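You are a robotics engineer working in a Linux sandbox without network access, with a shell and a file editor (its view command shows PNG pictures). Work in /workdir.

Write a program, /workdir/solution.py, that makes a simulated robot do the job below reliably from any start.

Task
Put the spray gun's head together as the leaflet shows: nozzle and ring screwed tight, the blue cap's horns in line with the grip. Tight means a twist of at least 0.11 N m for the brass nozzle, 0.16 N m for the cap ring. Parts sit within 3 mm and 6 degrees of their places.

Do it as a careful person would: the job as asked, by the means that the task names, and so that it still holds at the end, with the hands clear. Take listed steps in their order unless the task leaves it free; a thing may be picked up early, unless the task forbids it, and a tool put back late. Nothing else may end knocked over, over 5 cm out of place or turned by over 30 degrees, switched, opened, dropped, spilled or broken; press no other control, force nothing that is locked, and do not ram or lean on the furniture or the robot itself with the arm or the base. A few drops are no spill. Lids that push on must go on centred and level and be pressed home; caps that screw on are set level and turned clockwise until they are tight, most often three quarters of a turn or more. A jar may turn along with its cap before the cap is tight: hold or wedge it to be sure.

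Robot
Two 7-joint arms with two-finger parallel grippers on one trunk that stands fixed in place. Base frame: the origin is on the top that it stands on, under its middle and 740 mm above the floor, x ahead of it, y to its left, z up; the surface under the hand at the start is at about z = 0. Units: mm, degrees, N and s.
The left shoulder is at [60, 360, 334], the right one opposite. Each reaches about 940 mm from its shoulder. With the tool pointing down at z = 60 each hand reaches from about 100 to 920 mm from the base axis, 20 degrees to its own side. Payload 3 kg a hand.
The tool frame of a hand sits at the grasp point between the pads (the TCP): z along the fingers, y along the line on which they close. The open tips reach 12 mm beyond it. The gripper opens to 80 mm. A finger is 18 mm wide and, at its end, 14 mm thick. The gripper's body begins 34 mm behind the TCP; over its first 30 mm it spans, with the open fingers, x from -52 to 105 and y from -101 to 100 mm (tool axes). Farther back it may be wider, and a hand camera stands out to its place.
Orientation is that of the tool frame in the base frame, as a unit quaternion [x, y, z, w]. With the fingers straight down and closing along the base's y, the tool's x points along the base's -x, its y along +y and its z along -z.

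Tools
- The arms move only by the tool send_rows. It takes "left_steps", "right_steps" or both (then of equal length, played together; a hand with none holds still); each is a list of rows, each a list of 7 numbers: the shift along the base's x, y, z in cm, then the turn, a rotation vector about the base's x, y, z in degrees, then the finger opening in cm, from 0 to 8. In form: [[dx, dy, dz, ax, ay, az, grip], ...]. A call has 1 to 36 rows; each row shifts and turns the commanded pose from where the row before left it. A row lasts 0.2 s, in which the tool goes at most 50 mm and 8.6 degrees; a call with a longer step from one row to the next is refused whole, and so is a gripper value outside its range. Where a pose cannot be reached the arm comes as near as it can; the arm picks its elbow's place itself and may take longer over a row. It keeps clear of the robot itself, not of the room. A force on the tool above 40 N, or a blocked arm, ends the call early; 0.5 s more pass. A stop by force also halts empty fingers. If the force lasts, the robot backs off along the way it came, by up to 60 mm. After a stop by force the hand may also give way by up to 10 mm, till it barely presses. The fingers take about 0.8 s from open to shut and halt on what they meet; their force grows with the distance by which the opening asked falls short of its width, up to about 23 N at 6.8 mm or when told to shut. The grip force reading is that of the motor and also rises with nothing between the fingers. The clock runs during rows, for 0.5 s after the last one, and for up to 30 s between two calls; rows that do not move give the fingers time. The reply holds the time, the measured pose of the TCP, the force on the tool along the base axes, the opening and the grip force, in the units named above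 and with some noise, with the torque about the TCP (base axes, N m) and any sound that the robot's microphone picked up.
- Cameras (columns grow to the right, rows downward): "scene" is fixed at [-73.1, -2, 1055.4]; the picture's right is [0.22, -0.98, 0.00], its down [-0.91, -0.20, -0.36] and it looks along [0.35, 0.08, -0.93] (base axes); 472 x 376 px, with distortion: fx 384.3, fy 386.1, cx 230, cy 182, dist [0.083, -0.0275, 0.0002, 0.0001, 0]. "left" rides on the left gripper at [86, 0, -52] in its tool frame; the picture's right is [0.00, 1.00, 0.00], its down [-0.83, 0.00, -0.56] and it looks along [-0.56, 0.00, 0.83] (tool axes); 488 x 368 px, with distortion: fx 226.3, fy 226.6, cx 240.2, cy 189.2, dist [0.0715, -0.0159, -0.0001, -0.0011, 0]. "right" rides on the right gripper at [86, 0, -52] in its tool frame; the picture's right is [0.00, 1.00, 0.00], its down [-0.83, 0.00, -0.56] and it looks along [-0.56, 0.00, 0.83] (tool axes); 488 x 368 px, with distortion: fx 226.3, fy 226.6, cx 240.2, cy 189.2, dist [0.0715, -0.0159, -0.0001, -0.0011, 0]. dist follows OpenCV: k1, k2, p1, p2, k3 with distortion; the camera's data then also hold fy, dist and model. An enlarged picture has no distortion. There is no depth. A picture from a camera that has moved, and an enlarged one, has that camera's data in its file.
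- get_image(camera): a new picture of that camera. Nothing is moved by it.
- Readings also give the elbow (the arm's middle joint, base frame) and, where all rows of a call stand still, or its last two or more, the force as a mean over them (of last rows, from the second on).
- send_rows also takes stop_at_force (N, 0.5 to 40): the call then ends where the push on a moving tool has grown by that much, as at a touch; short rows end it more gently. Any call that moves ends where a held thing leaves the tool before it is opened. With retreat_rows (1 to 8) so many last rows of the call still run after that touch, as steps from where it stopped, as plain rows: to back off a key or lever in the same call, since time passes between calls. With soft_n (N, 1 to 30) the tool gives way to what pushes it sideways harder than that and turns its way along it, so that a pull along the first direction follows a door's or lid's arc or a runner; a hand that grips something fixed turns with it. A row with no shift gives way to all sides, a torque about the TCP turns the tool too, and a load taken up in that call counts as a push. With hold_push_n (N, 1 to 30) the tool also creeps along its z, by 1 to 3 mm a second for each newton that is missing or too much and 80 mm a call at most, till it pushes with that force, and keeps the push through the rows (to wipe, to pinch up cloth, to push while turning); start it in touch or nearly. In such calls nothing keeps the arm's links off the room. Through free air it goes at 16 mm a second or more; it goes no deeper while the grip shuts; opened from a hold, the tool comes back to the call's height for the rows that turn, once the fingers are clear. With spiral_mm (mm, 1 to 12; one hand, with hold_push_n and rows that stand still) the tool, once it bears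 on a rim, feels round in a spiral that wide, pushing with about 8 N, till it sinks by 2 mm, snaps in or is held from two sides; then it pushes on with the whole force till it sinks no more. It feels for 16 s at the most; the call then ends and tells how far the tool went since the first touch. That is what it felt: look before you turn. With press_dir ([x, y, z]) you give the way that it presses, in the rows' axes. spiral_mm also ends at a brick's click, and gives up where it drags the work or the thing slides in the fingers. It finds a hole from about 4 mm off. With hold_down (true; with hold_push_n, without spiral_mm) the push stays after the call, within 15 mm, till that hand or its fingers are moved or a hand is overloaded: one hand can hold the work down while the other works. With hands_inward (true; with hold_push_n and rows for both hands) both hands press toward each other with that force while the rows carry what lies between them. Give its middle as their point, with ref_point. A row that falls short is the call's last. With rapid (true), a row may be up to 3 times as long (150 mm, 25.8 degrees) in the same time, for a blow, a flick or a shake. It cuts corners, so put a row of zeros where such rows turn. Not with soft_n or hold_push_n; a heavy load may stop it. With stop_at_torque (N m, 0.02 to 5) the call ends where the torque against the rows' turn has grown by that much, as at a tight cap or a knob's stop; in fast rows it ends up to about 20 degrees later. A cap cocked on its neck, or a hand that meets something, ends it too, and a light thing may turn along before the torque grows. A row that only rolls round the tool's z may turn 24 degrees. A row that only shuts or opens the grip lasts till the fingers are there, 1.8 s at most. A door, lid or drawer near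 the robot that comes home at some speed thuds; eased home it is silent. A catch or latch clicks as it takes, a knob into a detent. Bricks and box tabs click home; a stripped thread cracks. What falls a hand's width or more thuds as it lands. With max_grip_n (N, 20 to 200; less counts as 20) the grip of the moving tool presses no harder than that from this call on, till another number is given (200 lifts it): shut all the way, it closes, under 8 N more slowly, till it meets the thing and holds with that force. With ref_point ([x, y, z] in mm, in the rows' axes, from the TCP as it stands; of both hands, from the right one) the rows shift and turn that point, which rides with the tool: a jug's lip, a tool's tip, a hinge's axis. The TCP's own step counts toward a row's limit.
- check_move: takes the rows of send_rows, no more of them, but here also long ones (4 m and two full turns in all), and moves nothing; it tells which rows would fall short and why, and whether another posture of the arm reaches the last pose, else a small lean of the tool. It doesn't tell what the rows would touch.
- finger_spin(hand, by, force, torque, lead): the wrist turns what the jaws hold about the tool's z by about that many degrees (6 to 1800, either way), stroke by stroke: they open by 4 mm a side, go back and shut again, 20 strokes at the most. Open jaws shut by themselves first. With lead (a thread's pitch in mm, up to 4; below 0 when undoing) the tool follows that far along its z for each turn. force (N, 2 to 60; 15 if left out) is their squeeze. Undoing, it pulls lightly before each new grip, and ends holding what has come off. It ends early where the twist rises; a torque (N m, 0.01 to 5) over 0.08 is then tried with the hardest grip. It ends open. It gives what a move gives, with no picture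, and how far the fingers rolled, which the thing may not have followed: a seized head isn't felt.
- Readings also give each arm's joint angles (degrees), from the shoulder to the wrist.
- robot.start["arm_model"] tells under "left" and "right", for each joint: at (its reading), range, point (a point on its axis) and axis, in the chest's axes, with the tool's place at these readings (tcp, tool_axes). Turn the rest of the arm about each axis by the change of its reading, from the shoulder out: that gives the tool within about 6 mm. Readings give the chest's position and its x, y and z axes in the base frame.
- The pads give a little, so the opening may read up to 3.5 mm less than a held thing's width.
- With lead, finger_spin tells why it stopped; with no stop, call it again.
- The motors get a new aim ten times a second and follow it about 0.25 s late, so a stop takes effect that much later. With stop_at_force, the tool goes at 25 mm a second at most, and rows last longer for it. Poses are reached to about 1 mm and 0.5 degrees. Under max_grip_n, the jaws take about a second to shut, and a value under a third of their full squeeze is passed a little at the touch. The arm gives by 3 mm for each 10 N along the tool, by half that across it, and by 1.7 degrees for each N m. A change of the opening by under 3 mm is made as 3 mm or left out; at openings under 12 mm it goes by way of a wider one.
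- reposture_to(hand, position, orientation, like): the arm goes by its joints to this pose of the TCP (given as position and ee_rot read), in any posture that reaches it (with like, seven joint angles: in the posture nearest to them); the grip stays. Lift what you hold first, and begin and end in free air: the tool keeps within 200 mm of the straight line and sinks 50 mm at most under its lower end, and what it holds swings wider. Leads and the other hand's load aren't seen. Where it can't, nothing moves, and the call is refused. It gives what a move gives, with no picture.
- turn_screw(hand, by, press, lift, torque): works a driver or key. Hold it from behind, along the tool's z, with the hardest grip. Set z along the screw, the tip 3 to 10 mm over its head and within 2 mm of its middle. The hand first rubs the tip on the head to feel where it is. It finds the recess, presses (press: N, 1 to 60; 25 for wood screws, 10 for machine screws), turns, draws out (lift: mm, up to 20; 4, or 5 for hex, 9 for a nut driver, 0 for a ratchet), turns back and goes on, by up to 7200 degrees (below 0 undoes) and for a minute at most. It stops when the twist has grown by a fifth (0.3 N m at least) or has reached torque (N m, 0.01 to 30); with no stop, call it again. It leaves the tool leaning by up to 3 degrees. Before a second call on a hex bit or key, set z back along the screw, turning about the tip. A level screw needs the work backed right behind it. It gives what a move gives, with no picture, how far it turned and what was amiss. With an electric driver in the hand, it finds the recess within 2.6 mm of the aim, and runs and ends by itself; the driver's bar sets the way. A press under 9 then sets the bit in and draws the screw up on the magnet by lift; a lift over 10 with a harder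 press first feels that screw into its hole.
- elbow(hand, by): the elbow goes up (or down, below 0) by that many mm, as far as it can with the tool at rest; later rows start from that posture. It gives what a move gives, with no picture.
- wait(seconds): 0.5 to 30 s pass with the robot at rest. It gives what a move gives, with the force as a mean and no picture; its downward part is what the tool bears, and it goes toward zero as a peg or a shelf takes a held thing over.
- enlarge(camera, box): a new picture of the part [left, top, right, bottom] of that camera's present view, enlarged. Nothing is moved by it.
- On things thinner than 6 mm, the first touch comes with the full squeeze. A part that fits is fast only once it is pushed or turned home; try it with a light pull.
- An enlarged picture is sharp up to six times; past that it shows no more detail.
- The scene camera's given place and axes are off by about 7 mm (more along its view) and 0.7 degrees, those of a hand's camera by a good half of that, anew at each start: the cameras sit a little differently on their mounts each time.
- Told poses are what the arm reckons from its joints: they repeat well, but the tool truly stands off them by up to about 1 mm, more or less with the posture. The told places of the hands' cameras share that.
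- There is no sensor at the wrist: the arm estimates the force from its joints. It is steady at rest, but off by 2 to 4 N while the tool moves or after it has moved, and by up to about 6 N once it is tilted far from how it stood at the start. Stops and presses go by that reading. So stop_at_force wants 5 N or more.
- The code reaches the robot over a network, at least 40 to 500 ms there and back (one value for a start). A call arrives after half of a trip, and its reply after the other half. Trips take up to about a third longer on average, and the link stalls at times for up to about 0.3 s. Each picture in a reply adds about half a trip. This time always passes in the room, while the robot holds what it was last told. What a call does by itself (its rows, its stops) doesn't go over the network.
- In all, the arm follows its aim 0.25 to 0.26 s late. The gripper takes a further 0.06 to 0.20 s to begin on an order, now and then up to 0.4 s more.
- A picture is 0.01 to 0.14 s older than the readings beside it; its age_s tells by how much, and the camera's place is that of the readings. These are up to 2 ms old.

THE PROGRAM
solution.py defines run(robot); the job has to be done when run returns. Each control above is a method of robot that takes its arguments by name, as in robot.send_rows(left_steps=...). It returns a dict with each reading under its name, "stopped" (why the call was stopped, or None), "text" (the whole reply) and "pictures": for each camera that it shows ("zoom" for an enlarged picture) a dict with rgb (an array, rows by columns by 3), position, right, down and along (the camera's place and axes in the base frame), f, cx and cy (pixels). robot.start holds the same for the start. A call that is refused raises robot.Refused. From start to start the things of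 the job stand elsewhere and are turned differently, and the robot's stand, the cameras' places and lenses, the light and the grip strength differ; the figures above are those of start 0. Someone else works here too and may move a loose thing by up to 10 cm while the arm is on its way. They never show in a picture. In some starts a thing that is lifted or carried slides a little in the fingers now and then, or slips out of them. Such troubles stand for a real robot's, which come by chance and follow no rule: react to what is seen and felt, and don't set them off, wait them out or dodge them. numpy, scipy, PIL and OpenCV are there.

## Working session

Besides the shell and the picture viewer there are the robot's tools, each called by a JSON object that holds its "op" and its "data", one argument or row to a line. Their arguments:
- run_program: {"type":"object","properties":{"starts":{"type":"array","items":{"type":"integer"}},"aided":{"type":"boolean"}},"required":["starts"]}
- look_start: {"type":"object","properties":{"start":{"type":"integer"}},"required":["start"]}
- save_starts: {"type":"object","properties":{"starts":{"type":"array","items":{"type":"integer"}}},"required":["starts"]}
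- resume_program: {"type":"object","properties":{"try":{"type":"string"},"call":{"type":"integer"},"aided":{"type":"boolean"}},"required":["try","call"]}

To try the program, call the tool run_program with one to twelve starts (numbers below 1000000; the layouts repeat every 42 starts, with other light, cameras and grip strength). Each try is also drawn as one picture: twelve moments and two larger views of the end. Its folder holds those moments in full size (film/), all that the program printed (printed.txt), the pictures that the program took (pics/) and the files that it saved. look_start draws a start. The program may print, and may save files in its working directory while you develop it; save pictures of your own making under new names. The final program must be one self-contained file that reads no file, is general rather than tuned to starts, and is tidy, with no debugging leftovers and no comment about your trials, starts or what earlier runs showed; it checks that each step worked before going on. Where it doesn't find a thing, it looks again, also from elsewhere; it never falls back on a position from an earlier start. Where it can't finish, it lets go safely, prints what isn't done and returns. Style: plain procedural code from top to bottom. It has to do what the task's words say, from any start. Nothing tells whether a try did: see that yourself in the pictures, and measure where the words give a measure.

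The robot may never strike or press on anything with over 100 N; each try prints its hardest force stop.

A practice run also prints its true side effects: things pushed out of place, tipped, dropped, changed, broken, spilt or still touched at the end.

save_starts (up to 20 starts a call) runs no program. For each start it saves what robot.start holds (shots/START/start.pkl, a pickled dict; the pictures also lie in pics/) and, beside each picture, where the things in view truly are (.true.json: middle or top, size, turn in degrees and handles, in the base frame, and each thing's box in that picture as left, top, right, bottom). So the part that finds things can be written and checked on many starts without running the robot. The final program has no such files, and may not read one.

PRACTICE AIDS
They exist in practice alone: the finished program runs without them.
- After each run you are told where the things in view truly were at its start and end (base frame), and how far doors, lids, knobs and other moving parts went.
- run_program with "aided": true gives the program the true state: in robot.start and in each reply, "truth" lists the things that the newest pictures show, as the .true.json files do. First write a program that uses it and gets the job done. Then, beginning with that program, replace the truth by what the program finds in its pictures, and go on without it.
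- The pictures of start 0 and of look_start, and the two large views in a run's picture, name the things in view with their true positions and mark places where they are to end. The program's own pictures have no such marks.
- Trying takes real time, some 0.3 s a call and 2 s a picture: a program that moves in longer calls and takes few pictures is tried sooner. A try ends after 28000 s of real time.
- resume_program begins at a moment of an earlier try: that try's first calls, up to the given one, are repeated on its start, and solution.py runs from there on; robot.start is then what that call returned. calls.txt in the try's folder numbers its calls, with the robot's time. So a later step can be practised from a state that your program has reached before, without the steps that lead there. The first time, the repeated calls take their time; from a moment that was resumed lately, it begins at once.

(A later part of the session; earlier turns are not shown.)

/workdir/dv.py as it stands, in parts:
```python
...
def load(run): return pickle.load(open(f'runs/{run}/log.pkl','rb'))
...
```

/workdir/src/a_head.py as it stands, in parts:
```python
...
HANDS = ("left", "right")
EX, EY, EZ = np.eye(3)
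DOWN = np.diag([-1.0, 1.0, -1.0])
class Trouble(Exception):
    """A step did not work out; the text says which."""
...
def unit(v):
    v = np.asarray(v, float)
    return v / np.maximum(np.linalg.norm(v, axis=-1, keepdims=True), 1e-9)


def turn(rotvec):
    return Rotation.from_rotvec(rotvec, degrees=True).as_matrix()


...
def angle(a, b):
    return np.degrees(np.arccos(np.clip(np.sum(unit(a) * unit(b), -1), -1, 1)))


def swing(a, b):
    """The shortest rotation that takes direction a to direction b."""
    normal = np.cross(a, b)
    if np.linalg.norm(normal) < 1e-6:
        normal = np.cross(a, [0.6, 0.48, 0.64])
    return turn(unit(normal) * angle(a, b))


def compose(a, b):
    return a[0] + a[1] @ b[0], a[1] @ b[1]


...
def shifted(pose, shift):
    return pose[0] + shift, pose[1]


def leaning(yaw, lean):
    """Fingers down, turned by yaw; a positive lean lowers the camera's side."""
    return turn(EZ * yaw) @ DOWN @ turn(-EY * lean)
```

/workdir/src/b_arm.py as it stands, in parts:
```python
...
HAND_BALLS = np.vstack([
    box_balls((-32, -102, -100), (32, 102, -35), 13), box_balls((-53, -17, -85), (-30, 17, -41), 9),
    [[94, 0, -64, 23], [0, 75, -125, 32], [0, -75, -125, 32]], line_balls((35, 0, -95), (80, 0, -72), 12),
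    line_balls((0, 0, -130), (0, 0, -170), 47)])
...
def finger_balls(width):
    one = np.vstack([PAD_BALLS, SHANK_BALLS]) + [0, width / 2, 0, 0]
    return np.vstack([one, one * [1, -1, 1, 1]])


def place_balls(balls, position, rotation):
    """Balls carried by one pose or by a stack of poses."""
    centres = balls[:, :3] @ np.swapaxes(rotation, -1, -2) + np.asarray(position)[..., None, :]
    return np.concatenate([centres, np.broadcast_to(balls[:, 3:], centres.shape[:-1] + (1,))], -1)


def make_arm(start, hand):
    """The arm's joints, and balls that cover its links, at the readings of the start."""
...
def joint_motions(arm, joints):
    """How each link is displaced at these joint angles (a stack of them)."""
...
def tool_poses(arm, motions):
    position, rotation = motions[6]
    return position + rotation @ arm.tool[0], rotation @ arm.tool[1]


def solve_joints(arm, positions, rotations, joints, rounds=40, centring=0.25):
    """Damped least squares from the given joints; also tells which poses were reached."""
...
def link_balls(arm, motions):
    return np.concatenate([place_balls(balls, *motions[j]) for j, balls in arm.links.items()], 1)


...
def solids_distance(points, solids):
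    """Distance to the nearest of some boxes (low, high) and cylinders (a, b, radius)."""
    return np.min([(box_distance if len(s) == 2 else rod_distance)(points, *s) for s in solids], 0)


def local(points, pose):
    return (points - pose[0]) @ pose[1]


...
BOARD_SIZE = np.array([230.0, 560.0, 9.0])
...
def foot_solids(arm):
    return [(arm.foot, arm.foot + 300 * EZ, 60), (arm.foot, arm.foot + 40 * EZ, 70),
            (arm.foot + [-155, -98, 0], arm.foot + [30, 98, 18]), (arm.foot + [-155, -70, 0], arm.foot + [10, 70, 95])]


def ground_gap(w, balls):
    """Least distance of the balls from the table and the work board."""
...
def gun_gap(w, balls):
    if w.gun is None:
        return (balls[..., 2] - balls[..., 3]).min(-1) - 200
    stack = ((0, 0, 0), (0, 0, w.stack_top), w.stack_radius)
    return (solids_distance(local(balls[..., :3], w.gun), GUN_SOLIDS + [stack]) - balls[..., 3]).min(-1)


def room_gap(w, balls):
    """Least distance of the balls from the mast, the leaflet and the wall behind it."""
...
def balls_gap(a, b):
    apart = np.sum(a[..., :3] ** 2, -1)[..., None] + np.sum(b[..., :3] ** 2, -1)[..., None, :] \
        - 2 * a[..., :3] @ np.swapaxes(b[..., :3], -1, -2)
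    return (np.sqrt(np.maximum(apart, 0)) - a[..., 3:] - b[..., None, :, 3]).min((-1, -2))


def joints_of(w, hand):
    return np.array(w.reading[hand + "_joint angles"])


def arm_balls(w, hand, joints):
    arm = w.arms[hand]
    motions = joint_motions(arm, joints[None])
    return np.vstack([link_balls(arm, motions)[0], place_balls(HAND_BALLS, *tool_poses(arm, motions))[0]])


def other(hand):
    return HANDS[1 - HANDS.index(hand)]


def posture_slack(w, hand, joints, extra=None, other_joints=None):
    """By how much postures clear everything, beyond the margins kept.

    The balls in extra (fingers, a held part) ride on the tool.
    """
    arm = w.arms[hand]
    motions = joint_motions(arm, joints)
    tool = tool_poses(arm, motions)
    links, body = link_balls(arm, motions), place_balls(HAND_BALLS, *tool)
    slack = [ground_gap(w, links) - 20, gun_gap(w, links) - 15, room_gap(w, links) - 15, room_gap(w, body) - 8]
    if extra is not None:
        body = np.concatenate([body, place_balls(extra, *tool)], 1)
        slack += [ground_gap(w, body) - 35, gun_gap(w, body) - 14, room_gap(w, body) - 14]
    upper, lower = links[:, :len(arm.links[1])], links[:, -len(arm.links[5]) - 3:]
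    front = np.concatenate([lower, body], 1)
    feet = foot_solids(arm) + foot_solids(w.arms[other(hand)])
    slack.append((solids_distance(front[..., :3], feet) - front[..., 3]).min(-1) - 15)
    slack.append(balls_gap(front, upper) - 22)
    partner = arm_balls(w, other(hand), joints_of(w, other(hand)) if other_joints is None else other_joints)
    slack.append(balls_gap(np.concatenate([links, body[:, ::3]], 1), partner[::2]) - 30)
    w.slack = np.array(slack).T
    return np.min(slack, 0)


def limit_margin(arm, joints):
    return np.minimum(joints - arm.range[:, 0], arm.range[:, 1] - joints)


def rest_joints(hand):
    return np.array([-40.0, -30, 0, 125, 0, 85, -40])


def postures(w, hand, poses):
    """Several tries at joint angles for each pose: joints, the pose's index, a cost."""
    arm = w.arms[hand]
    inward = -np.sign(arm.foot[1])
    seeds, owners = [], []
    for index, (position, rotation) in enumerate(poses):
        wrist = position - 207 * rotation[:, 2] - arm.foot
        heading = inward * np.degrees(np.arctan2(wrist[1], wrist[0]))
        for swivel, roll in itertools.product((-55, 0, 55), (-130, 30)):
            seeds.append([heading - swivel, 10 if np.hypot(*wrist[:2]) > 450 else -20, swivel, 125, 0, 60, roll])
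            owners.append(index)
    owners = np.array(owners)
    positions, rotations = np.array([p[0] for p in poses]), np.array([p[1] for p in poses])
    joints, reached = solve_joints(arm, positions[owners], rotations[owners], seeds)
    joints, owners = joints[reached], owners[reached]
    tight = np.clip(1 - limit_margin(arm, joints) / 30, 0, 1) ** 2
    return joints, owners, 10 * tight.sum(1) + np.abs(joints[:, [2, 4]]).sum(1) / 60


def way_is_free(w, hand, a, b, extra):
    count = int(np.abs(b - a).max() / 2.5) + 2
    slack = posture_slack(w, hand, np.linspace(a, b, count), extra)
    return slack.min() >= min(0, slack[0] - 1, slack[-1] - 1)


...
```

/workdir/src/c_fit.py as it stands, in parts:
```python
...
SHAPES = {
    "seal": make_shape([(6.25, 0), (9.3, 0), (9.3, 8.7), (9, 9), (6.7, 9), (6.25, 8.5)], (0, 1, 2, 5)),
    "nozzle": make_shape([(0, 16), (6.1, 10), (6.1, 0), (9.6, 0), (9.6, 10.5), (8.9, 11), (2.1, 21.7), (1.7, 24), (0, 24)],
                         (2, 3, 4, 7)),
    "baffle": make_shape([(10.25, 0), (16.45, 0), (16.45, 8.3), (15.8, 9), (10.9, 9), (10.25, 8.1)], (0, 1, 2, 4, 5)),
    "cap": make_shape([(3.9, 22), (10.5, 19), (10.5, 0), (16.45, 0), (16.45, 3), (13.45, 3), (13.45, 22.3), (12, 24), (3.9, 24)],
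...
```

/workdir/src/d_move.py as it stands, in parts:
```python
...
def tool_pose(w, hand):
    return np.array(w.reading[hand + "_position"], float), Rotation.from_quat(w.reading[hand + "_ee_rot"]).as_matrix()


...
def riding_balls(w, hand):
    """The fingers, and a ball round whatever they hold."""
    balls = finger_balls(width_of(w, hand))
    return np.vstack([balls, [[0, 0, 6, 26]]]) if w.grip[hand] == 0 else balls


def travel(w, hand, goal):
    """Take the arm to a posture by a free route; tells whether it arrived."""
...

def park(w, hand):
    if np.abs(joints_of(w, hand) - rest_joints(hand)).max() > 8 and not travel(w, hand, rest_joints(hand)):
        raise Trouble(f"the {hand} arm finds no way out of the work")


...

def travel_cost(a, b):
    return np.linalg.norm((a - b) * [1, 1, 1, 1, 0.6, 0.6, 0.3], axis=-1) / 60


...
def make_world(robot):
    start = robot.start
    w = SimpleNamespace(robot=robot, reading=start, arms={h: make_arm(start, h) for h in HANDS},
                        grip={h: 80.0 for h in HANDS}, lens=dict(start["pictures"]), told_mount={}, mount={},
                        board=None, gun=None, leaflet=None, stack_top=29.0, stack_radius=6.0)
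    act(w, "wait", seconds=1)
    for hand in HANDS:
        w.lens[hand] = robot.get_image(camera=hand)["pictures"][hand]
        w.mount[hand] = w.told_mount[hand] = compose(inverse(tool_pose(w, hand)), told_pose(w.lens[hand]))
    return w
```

View /workdir/pics/m3.png

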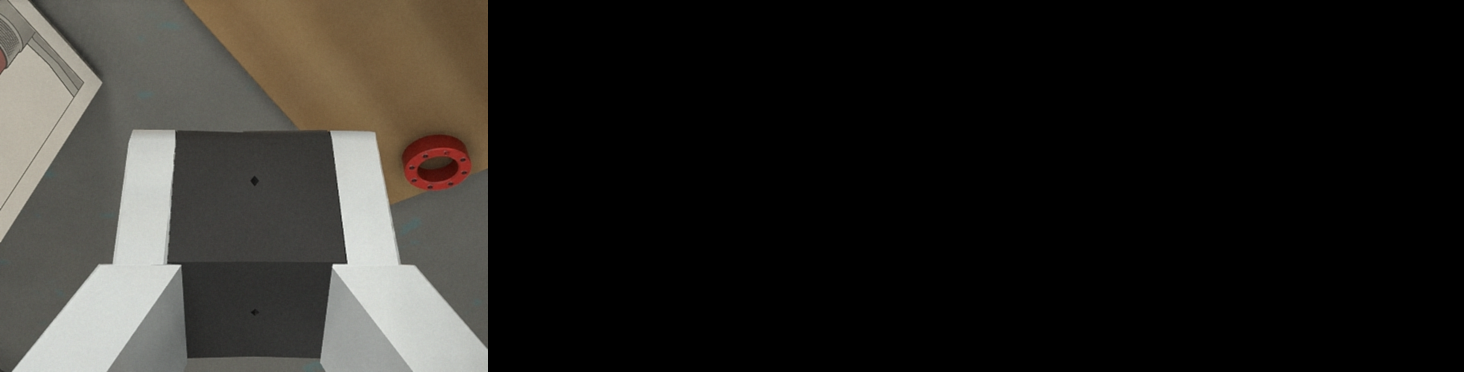

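```bash
cd /workdir; cat > t1.py <<'E'
from lib import *
s=pickle.load(open('shots/0/start.pkl','rb'))
w=SimpleNamespace(arms={h:make_arm(s,h) for h in HANDS},reading=dict(s),board=(np.array([280,100,4.5]),np.eye(3)),gun=(np.array([260,95,149.]),np.eye(3)),stack_top=29,stack_radius=6,
  leaflet=(np.array([441,10,0.]),turn(EZ*-4)@turn(EY*27)))
np.set_printoptions(precision=0)
print('ground gun room roombody [ground gun room] feet upper partner')
h='right'
for z in (14,63):
  poses=[(np.array([126,202,z]),leaning(y,0)) for y in (90,120)]
  q,o,c=postures(w,h,poses)
  posture_slack(w,h,q,finger_balls(80),rest_joints(h))
  for i in range(len(q)): print(h,o[i],q[i].round(),w.slack[i].round())
E
python3 t1.py
```

```text
ground gun room roombody [ground gun room] feet upper partner
right 0 [130.  50. -44. 117.  58.  39. -44.] [131.  86. -75.  68. -42.   0.  62.  32. 324.  -6.]
right 0 [109.  39. -23. 120.  33.  27. -29.] [131.  86. -32.  68. -42.   0.  62.  32. 318.  -6.]
right 0 [ 99.  37. -14. 121.  20.  25. -20.] [131.  86.   7.  68. -42.   0.  62.  32. 316.  -6.]
right 0 [ 79.  36.   3. 121.  -5.  23.  -3.] [131.  71.  26.  68. -42.   0.  62.  32. 315.  -6.]
right 0 [ 71.  36.  10. 121. -15.  24.   4.] [131.  61.  39.  68. -42.   0.  62.  32. 312.  -6.]
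right 0 [ 47.  43.  33. 118. -45.  32.  24.] [131.  36.  63.  68. -42.   0.  62.  32. 299.  -6.]
right 1 [127.  48. -41. 117.  55.  37. -72.] [131.  86. -86.  81. -42.   6.  75.  29. 323.  -6.]
right 1 [104.  38. -19. 120.  27.  26. -55.] [131.  86. -14.  81. -42.   6.  75.  29. 317.  -6.]
right 1 [ 94.  36. -10. 121.  14.  24. -47.] [131.  86.   8.  81. -42.   6.  75.  29. 316.  -6.]
right 1 [ 76.  36.   6. 121. -10.  23. -30.] [131.  66.  32.  81. -42.   6.  75.  29. 314.  -6.]
right 1 [ 67.  37.  15. 120. -22.  25. -22.] [131.  55.  46.  81. -42.   6.  75.  29. 311.  -6.]
right 1 [ 43.  46.  38. 118. -51.  34.  -3.] [131.  32.  66.  81. -42.   6.  75.  29. 294.  -6.]
right 0 [131.  42. -47. 120.  50.  40. -39.] [179. 117. -78.  71.   7.   9.  65.  43. 318. -26.]
right 0 [113.  33. -28. 122.  29.  32. -27.] [179. 117. -23.  71.   7.   9.  65.  43. 314. -26.]
right 0 [ 98.  30. -14. 123.  15.  29. -17.] [179. 110.  -2.  71.   7.   9.  65.  43. 312. -26.]
right 0 [ 80.  29.   3. 123.  -4.  28.  -4.] [179.  94.  21.  71.   7.   9.  65.  43. 311. -26.]
right 0 [ 66.  30.  16. 123. -16.  29.   5.] [179.  83.  40.  71.   7.   9.  65.  43. 307. -26.]
right 0 [ 43.  38.  39. 121. -41.  36.  21.] [179.  66.  63.  71.   7.   9.  65.  43. 285. -26.]
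right 1 [130.  41. -45. 120.  48.  39. -68.] [179. 117. -75.  93.   7.  21.  87.  39. 318. -26.]
right 1 [109.  32. -24. 122.  25.  31. -54.] [179. 117.  -9.  93.   7.  21.  87.  39. 313. -26.]
right 1 [ 94.  29. -10. 123.  11.  28. -44.] [179. 107.   2.  93.   7.  21.  87.  39. 311. -26.]
right 1 [ 76.  29.   7. 123.  -7.  28. -32.] [179.  91.  27.  93.   7.  21.  87.  39. 310. -26.]
right 1 [ 62.  31.  20. 122. -21.  30. -22.] [179.  80.  45.  93.   7.  21.  87.  39. 305. -26.]
right 1 [ 39.  40.  43. 120. -46.  38.  -6.] [179.  63.  66.  93.   7.  21.  87.  39. 281. -26.]
```

```bash
cd /workdir; python3 - <<'E'
s=open('src/b_arm.py').read()
a=s.index('def posture_slack('); b=s.index('def limit_margin(')
s=s[:a]+'''def own_slack(w, hand, joints, extra=None):
    """By how much postures clear the room and the arm itself, beyond the margins kept.

    The balls in extra (fingers, a held part) ride on the tool and are to travel freely.
    """
    arm = w.arms[hand]
    motions = joint_motions(arm, joints)
    tool = tool_poses(arm, motions)
    links, body = link_balls(arm, motions), place_balls(HAND_BALLS, *tool)
    slack = [ground_gap(w, links) - 20, gun_gap(w, links) - 15, room_gap(w, links) - 12, room_gap(w, body) - 6]
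    if extra is not None:
        body = np.concatenate([body, place_balls(extra, *tool)], 1)
        slack += [ground_gap(w, body) - 45, gun_gap(w, body) - 14, room_gap(w, body) - 14]
    front = np.concatenate([links[:, -len(arm.links[5]) - 3:], body], 1)
    feet = foot_solids(arm) + foot_solids(w.arms[other(hand)])
    slack.append((solids_distance(front[..., :3], feet) - front[..., 3]).min(-1) - 15)
    slack.append(balls_gap(front, links[:, :len(arm.links[1])]) - 22)
    return np.min(slack, 0)


def partner_slack(w, hand, joints, partner_joints):
    balls = [np.concatenate([link_balls(arm, motions), place_balls(HAND_BALLS[::3], *tool_poses(arm, motions))], 1)
             for arm, stack in ((w.arms[hand], joints), (w.arms[other(hand)], partner_joints[None]))
             for motions in [joint_motions(arm, stack)]]
    return balls_gap(balls[0], balls[1][0]) - 28


def posture_slack(w, hand, joints, extra=None):
    return np.minimum(own_slack(w, hand, joints, extra), partner_slack(w, hand, joints, joints_of(w, other(hand))))


'''+s[b:]
a=s.index('def rest_joints('); b=s.index('def postures(')
s=s[:a]+'''REST_POSTURES = np.array([[-40.0, -30, 0, 125, 0, 85, -40], [-100, -20, 0, 135, 0, 65, -40], [-5, -40, 0, 125, 0, 95, -40]])


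'''+s[b:]
a=s.index('def arm_balls('); b=s.index('def other(')
s=s[:a]+s[b:]
s=s.replace("    return slack.min() >= min(0, slack[0] - 1, slack[-1] - 1)","""    # An end that lies inside the margins may be left, as long as the way only gets freer from there.
    way = np.abs(b - a).max() * np.linspace(0, 1, count)
    needed = np.minimum(0, np.minimum(slack[0] - 2 + 0.5 * way, slack[-1] - 2 + 0.5 * way[::-1]))
    return bool(np.all(slack >= needed))""")
open('src/b_arm.py','w').write(s)
s=open('src/d_move.py').read()
a=s.index('def park('); b=s.index('def travel_cost(')
s=s[:a]+'''def rest_for(w, hand, joints):
    """For each stack of postures, the other arm's resting posture that leaves it room (or -1), and a cost."""
    flat, present = joints.reshape(-1, 7), joints_of(w, other(hand))
    slack = np.array([partner_slack(w, hand, flat, rest).reshape(joints.shape[:-1]).min(-1) for rest in REST_POSTURES])
    cost = np.array([0, 0.3, 0.6])[:, None] + np.clip(1 - slack / 25, 0, 1) * 2 + np.where(slack > 0, 0, np.inf) \\
        + (np.abs(REST_POSTURES - present).max(1) > 12)[:, None]
    return cost.argmin(0), cost.min(0)


def park(w, hand, rest=0):
    if np.abs(joints_of(w, hand) - REST_POSTURES[rest]).max() > 12 and not travel(w, hand, REST_POSTURES[rest]):
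        raise Trouble(f"the {hand} arm finds no way out of the work")


def reach_options(w, hand, paths, costs=0.0):
    """Ways for the arm to pass through each path, a list of tool poses, cheapest first.

    An option holds the path's index, the joints at its first pose and the other arm's resting posture.
    """
    arm = w.arms[hand]
    joints, owners, cost = postures(w, hand, [path[-1] for path in paths])
    stack, good = [joints], np.ones(len(joints), bool)
    for k in range(len(paths[0]) - 2, -1, -1) if len(joints) else ():
        joints, reached = solve_joints(arm, np.array([paths[i][k][0] for i in owners]),
                                       np.array([paths[i][k][1] for i in owners]), joints, 8, 0.0)
        good &= reached & (np.abs(joints - stack[-1]).max(1) < 60)
        stack.append(joints)
    stack, owners, cost = np.stack(stack[::-1], 1)[good], owners[good], cost[good]
    if not len(stack):
        return []
    slack = own_slack(w, hand, stack.reshape(-1, 7)).reshape(stack.shape[:2]).min(1)
    rest, rest_cost = rest_for(w, hand, stack)
    cost = cost + rest_cost + np.broadcast_to(costs, len(paths))[owners] + 2 * np.clip(1 - slack / 20, 0, 1) \\
        + travel_cost(stack[:, 0], joints_of(w, hand))
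    return [SimpleNamespace(hand=hand, index=owners[k], joints=stack[k, 0], rest=rest[k], cost=cost[k])
            for k in np.argsort(cost) if slack[k] > 0 and np.isfinite(cost[k])]


def take_option(w, options, tries=4):
    """Travel to the first of the options that can be got to, and return it."""
    for option in options[:tries]:
        park(w, other(option.hand), option.rest)
        if travel(w, option.hand, option.joints):
            return option
    return None


def go_to_any(w, hand, poses, costs=0.0):
    """Travel to the handiest of the poses; returns its index, or None."""
    balls = np.vstack([HAND_BALLS, riding_balls(w, hand)])
    placed = place_balls(balls, np.array([p[0] for p in poses]), np.array([p[1] for p in poses]))
    free = np.minimum(ground_gap(w, placed) - 35, np.minimum(gun_gap(w, placed), room_gap(w, placed)) - 8) > 0
    option = take_option(w, reach_options(w, hand, [[p] for p in poses], costs + np.where(free, 0, np.inf)))
    return option and option.index


'''+s[b:]
s=s.replace("board=None, gun=None, leaflet=None, stack_top=29.0, stack_radius=6.0)","board=None, gun=None, leaflet=None, stack_top=27.0, stack_radius=6.0, parts={})")
open('src/d_move.py','w').write(s)
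E
cat > src/f_plan.py <<'E'

# ---------------------------------------------------------------- choosing grips

# Where the fingers may take a part: its radius there, and from which height to which.
GRIP_ZONES = {"seal": (9.3, 0.0, 9.0), "nozzle": (9.6, 0.0, 10.5), "baffle": (16.5, 0.0, 9.0),
              "cap": (13.5, 3.5, 22.0), "ring": (22.2, 0.0, 19.0)}
# From up to this tilt a part drops onto its lower face when it is let go.
RIGHTING_TILT = {"seal": 45.0, "nozzle": 33.0, "baffle": 50.0, "cap": 36.0, "ring": 45.0}
REVERSIBLE = ("seal", "baffle")
STAND_OFF = 50.0
PAD_CORNERS = np.array([(x, 0, z) for x in (-9, 9) for z in (-9, 12)], float)


def tilt_of(pose):
    return angle(pose[1][:, 2], EZ)


def middle_of(name, pose):
    return pose[0] + pose[1][:, 2] * SHAPES[name].height / 2


def parts_gap(w, balls, but):
    solids = [(pose[0], pose[0] + pose[1][:, 2] * SHAPES[name].height, SHAPES[name].radius)
              for name, pose in w.parts.items() if name != but]
    return (solids_distance(balls[..., :3], solids) - balls[..., 3]).min(-1) if solids else np.full(balls.shape[:-2], 99.0)


def hand_slack(w, name, positions, rotations, widths):
    """By how much the hand clears its surroundings at these poses, with the fingers at each of the widths."""
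    body = place_balls(HAND_BALLS, positions, rotations)
    fingers = place_balls(np.vstack([finger_balls(width) for width in widths]), positions, rotations)
    return np.min([ground_gap(w, body) - 4, gun_gap(w, body) - 6, room_gap(w, body) - 6, parts_gap(w, body, name) - 3,
                   gun_gap(w, fingers) - 3, room_gap(w, fingers) - 4, parts_gap(w, fingers, name) - 2], 0)


def tip_gap(w, positions, rotations, widths):
    """How far the finger tips stay off the table and, with some margin sideways, off the board."""
    x, y, z = np.meshgrid([-9, -4.5, 0, 4.5, 9], np.arange(min(widths) / 2, max(widths) / 2 + 15.9, 2), [12, 5, -2])
    points = np.c_[x.ravel(), np.minimum(y.ravel(), max(widths) / 2 + 14), z.ravel()]
    points = np.vstack([points, points * [1, -1, 1]]) @ np.swapaxes(rotations, -1, -2) + positions[..., None, :]
    beside = (np.abs(local(points, w.board)[..., :2]) - BOARD_SIZE[:2] / 2).max(-1)
    return (points[..., 2] - np.where(beside < 1.5, BOARD_SIZE[2], 0)).min(-1)


def release_for(name, held):
    """How to lean the tool so that the held part is set down as upright as can be.

    Returns the lean, the part's tilt, the TCP's height over the surface and how far the part drops.
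    """
    leans = np.arange(-45.0, 31, 1.5)
    rotations = np.array([leaning(0, lean) for lean in leans])
    tilts = angle(rotations @ held[1][:, 2], EZ)
    part_depth = -((held[0] + SHAPES[name].hull @ held[1].T) @ rotations[:, 2].T).min(0)
    heights = np.maximum(part_depth + 0.3, 1.0 - (PAD_CORNERS @ rotations[:, 2].T).min(0))
    body = place_balls(HAND_BALLS, np.outer(heights, EZ), rotations)
    heights += np.maximum(4.5 - (body[..., 2] - body[..., 3]).min(1), 0)
    drops = heights - part_depth
    aim = 90 if tilts.min() > RIGHTING_TILT[name] else 0
    best = np.argmin(np.abs(tilts - aim) / 8 + drops / 2 + np.abs(leans) / 100)
    return leans[best], tilts[best], heights[best], drops[best]


def side_grips(name, pitch, seating):
    """Ways to hold the part across its axis, pitched between the pads: poses in the tool and their costs."""
    _, low, high = GRIP_ZONES[name]
    rotation = turn(EY * pitch) @ DOWN
    axis = rotation[:, 2]
    middles = np.array([(x, 0, z) for x in ((0,) if abs(pitch) < 12 else np.arange(-7.5, 8, 1.5)) for z in np.arange(-2, 13, 0.5)])
    origins = middles - axis * (low + high) / 2
    line = origins[:, None] + axis * np.linspace(low, high, 12)[:, None]
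    depth = np.minimum(9 - np.abs(line[..., 0]), np.minimum(line[..., 2] + 9, 12 - line[..., 2]))
    cover = np.clip(depth / 3, 0, 1).mean(1) * (high - low) / min(high - low, 13)
    keep = cover > 0.3
    if seating or name == "cap":
        keep &= ((PAD_CORNERS - origins[:, None]) @ axis).min(1) > low + (0.9 if seating else 0)
    return origins[keep], rotation, 6 * (1 - np.minimum(cover[keep], 1)) ** 2 + 0.01 * np.abs(middles[keep] - 4 * EZ).sum(1)


def grip_families(name, pose, seating):
    """Candidate grips: the tool's rotation, origins and rotation of the part in it, costs, the width held."""
    axis, tilt = pose[1][:, 2], tilt_of(pose)
    level = unit(np.cross(EZ, axis)) if tilt > 3 else unit(np.cross(EY, axis))
    steep = 55 < tilt < 125
    rolls = [r + half for r in (-12, 0, 12) for half in (0, 180)] if steep else range(0, 360, 15)
    for pitch in (0, -6, 6) if seating else np.arange(-180, 180, 7.5) if tilt > 55 else range(-45, 46, 9):
        origins, rotation, costs = side_grips(name, pitch, seating)
        for roll in rolls if len(origins) else ():
            closing = turn(axis * roll) @ level
            tool = np.array([np.cross(closing, axis), closing, axis]).T @ rotation.T
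            if angle(tool[:, 2], -EZ) < 48:
                yield tool, origins, rotation, costs + abs(pitch) * (0.5 if seating else 0), 2 * GRIP_ZONES[name][0]
    if steep and not seating and name != "cap":
        height = SHAPES[name].height
        for side, lean in itertools.product((1, -1), (0, -15, 15)):
            ahead = turn(axis * lean) @ unit(axis * axis[2] - EZ)
            tool = np.array([np.cross(side * axis, ahead), side * axis, ahead]).T
            origins = np.array([(x, -side * height / 2, z) for x in (-4, -2, 0, 2, 4) for z in np.arange(0, 8.1, 1)])
            yield tool, origins, swing(EZ, side * EY), 2 + 0.1 * np.abs(origins[:, 0]) + 0.02 * origins[:, 2] ** 2, height


def find_grips(w, name, pose, seating):
    """Grips that touch nothing else, for seating the part on the gun or for setting it down anew."""
    grips, releases = [], {}
    for tool, origins, rotation, costs, width in grip_families(name, pose, seating):
        positions = pose[0] - origins @ tool.T
        for play, extra in ((14, 0.0), (8, 0.7)):
            widths = (width - 1, width + play)
            gap = tip_gap(w, positions, tool, widths)
            cost = np.where(gap > 1.0, costs + extra + 0.5 * np.clip(2 - gap, 0, 1), np.inf)
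            k = cost.argmin()
            if not np.isfinite(cost[k]):
                continue
            way = positions[k] + np.array([0 * EZ, -tool[:, 2] * STAND_OFF / 2, -tool[:, 2] * STAND_OFF, EZ * 25, EZ * STAND_OFF])
            slack = hand_slack(w, name, way, np.tile(tool, (5, 1, 1)), widths).min()
            if slack > 0:
                grip = SimpleNamespace(pose=(positions[k], tool), held=(origins[k], tool.T @ pose[1]), width=width,
                                       opening=width + play, seating=seating,
                                       cost=cost[k] + 1.5 * np.clip(1 - slack / 8, 0, 1) + (angle(tool[:, 2], -EZ) / 45) ** 2)
                if not seating:
                    key = (*origins[k].round(1), *rotation[:, 2].round(2))
                    if key not in releases:
                        releases[key] = release_for(name, (origins[k], rotation))
                    _, tilt, _, drop = releases[key]
                    grip.cost += drop / 3 + (tilt / 6 if tilt < RIGHTING_TILT[name] else 14 + abs(tilt - 90) / 6)
                    if abs(tilt - 90) > 25 and tilt >= RIGHTING_TILT[name]:
                        break
                grips.append(grip)
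                break
    return sorted(grips, key=lambda grip: grip.cost)


def grip_options(w, grips, hands, most=40):
    """Arm options for the grips, cheapest first; each carries its grip."""
    options = []
    for first in range(0, len(grips), most):
        batch = grips[first:first + most]
        paths = [[shifted(g.pose, -g.pose[1][:, 2] * STAND_OFF), shifted(g.pose, EZ * STAND_OFF), g.pose] for g in batch]
        for hand in hands:
            for option in reach_options(w, hand, paths, np.array([g.cost for g in batch])):
                option.grip = batch[option.index]
                options.append(option)
        if options:
            break
    return sorted(options, key=lambda option: option.cost)


def plan_pick(w, name, pose):
    """Options for taking the part straight to the gun or, failing that, for laying it down better."""
    direct = grip_options(w, find_grips(w, name, pose, True), w.fitters) if tilt_of(pose) < 55 else []
    if direct and direct[0].cost < 14:
        return direct
    indirect = grip_options(w, find_grips(w, name, pose, False), HANDS)
    for option in indirect:
        option.cost += 8
    return sorted(direct + indirect, key=lambda option: option.cost)


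def free_spots(w, name):
    """Level places on the board and the table round it, with a cost for what stands near."""
    grid = np.array([(x, y, 0) for x in np.arange(-200, 201, 25) for y in np.arange(-360, 361, 30)], float)
    beside = (np.abs(grid[:, :2]) - BOARD_SIZE[:2] / 2).max(1)
    spots = (w.board[0] + grid @ w.board[1].T) * [1, 1, 0] + np.outer(beside < 0, EZ * BOARD_SIZE[2])
    balls = np.c_[spots + 20 * EZ, np.zeros(len(spots))][:, None]
    tall = np.concatenate([balls, balls + [0, 0, 60, 0]], 1)
    near = np.min([gun_gap(w, tall) - 35, room_gap(w, tall) - 35, parts_gap(w, balls, name) - 25, 1.5 * np.abs(beside) - 25]
                  + [np.linalg.norm(spots - arm.foot, axis=1) - 200 for arm in w.arms.values()], 0) - SHAPES[name].radius / 2
    keep = (near > 10) & (spots[:, 0] > 120)
    return spots[keep], 4 * np.clip(1 - near[keep] / 60, 0, 1) + (beside[keep] > 0)


def plan_set_down(w, hand, name, held, width):
    """Options for setting the held part down where it is easy to take up again; each carries its tool pose."""
    lean, tilt, height, _ = release_for(name, held)
    spots, costs = free_spots(w, name)
    reach = {h: np.linalg.norm(spots - w.arms[h].foot, axis=1) for h in HANDS}
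    awkward = {h: np.clip((np.abs(reach[h] - 520) - 130) / 50, 0, 9) ** 2 for h in HANDS}
    costs = costs + awkward[hand] + np.min([awkward[h] for h in w.fitters], 0) \
        + np.linalg.norm(spots - tool_pose(w, hand)[0], axis=1) / 150
    chosen = []
    for k in np.argsort(costs):
        if len(chosen) < 8 and all(np.linalg.norm(spots[k] - spots[j]) > 50 for j in chosen):
            chosen.append(k)
    poses, pose_costs = [], []
    for k, yaw in itertools.product(chosen, range(0, 360, 30)):
        rotation = leaning(yaw, lean)
        poses.append((spots[k] + EZ * height - rotation @ middle_of(name, held) * [1, 1, 0], rotation))
        pose_costs.append(costs[k])
    positions, rotations = np.array([p[0] for p in poses]), np.array([p[1] for p in poses])
    slack = np.min([hand_slack(w, name, positions + EZ * rise, rotations, (width, width + 16)) for rise in (0, 25, 50)], 0)
    pose_costs = np.where(slack > 0, pose_costs, np.inf)
    options, verdicts, good = reach_options(w, hand, [[shifted(p, EZ * STAND_OFF), p] for p in poses], pose_costs), {}, []
    for option in options:
        option.pose = poses[option.index]
        if option.index not in verdicts and len(verdicts) < 14:
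            position, rotation = compose(option.pose, held)
            upright = tilt < RIGHTING_TILT[name]
            axis = EZ if upright else unit(rotation[:, 2] * [1, 1, 0])
            level = option.pose[0][2] - height
            lying = (position * [1, 1, 0] + EZ * (level + (0 if upright else SHAPES[name].radius)), swing(EZ, axis))
            later = grip_options(w, find_grips(w, name, lying, upright), w.fitters if upright else HANDS)
            verdicts[option.index] = later[0].cost - (0 if upright else 6) if later else np.inf
        option.cost += verdicts.get(option.index, np.inf)
        if np.isfinite(option.cost):
            good.append(option)
            if verdicts[option.index] < 7 and len(good) >= 4:
                break
    return sorted(good, key=lambda option: option.cost)

E
cat > t3.py <<'E'
from lib import *
import json,sys
def layout(i):
    T={}
    for c in ('scene','left','right'):
        for t in json.load(open(f'shots/{i}/pics/000_{c}.true.json'))['things']: T[t['name']]=t
    return T
s=pickle.load(open('shots/0/start.pkl','rb'))
w=SimpleNamespace(arms={h:make_arm(s,h) for h in HANDS},reading=dict(s),board=(np.array([280,100,4.5]),np.eye(3)),gun=(np.array([260,95,149.]),np.eye(3)),stack_top=27,stack_radius=6,
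  leaflet=(np.array([441,10,0.]),turn(EZ*-4)@turn(EY*27)),fitters=HANDS,grip={'left':80,'right':80})
ax=unit([-.81,.58,0])
w.parts=dict(seal=(np.array([126.,202,0]),np.eye(3)),nozzle=(np.array([266.13,-154.29,18.6]),swing(EZ,ax)),baffle=(np.array([347.,354,9]),np.eye(3)),cap=(np.array([349.,-98,9]),np.eye(3)),ring=(np.array([121.,-20,0]),np.eye(3)))
for n,p in w.parts.items():
    t=time.time(); o=plan_pick(w,n,p); print(n,len(o),round(time.time()-t,1))
    for x in o[:2]:
        g=x.grip; print('  ',x.hand,round(x.cost,1),round(g.cost,1),g.seating,x.joints.round(),x.rest,g.pose[0],g.pose[1][:,2],g.pose[1][:,0],g.held[0],g.held[1][:,2],g.opening)
    if o and not o[0].grip.seating:
        g=o[0].grip; print(release_for(n,g.held)); t=time.time(); r=plan_set_down(w,o[0].hand,n,g.held,g.width); print(len(r),time.time()-t,r[0].pose[0],r[0].cost,r[0].joints)
E
python3 t3.py
```

```text
seal 64 0.5
   right 3.6 1.0 True [ 79.  29.   4. 123.  -4.  28.  -4.] 1 [126. 202.  14.] [ 0.  0. -1.] [-0. -1.  0.] [ 0.  0. 14.] [ 0.  0. -1.] 32.6
   right 3.7 1.0 True [ 77.  29.   6. 123.  -6.  28. -17.] 1 [126. 202.  14.] [ 0.  0. -1.] [ 0.26 -0.97  0.  ] [ 0.  0. 14.] [ 0.  0. -1.] 32.6
nozzle 157 1.3
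   left 20.7 9.1 False [ 87.  25. -15. 129. -31.  25.  65.] 0 [ 259.39 -152.28   29.37] [ 0.33  0.01 -0.94] [-0.75  0.61 -0.25] [-3.57  0.   12.36] [ 0.97 -0.   -0.26] 27.2
   left 20.8 9.1 False [ 96.  26. -23. 130. -23.  23.  59.] 0 [ 259.39 -152.28   29.37] [ 0.33  0.01 -0.94] [-0.75  0.61 -0.25] [-3.57  0.   12.36] [ 0.97 -0.   -0.26] 27.2
(np.float64(-45.0), np.float64(29.999999999999993), np.float64(16.360443028309437), np.float64(0.3000000000000007))
4 1.9157533645629883 [465.58 466.11  16.36] 9.659171204612335 [-19.8   30.79   1.57 118.66   7.83  75.03   6.74]
baffle 152 0.4
   right 4.1 1.0 True [68. 60.  1. 63. -1. 57. 24.] 2 [347. 354.  23.] [ 0.  0. -1.] [-0.71 -0.71  0.  ] [ 0.  0. 14.] [ 0.  0. -1.] 47.0
   right 4.1 1.0 True [69. 60. -1. 63.  1. 57. 38.] 2 [347. 354.  23.] [ 0.  0. -1.] [-0.87 -0.5   0.  ] [ 0.  0. 14.] [ 0.  0. -1.] 47.0
cap 323 0.6
   left 2.5 0.0 True [ 61.  24.  -3. 129.   3.  27.  56.] 0 [349.   -98.    25.75] [ 0.  0. -1.] [-1.  0.  0.] [ 0.    0.   16.75] [ 0.  0. -1.] 41.0
   left 2.7 0.0 True [  53.   25.    4.  129.   -4.   27. -164.] 0 [349.   -98.    25.75] [ 0.  0. -1.] [ 0.71 -0.71  0.  ] [ 0.    0.   16.75] [ 0.  0. -1.] 41.0
ring 9 0.4
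   left 10.0 4.3 True [  52.   12.   25.  155.   -2.   18. -131.] 0 [121.5  -20.29  14.97] [-0.09  0.05 -0.99] [ 0.86 -0.5  -0.1 ] [ 0.99  0.   14.95] [-0.1   0.   -0.99] 58.4
   left 10.2 4.3 True [  35.   15.   39.  154.  -16.   19. -121.] 0 [121.5  -20.29  14.97] [-0.09  0.05 -0.99] [ 0.86 -0.5  -0.1 ] [ 0.99  0.   14.95] [-0.1   0.   -0.99] 58.4
```

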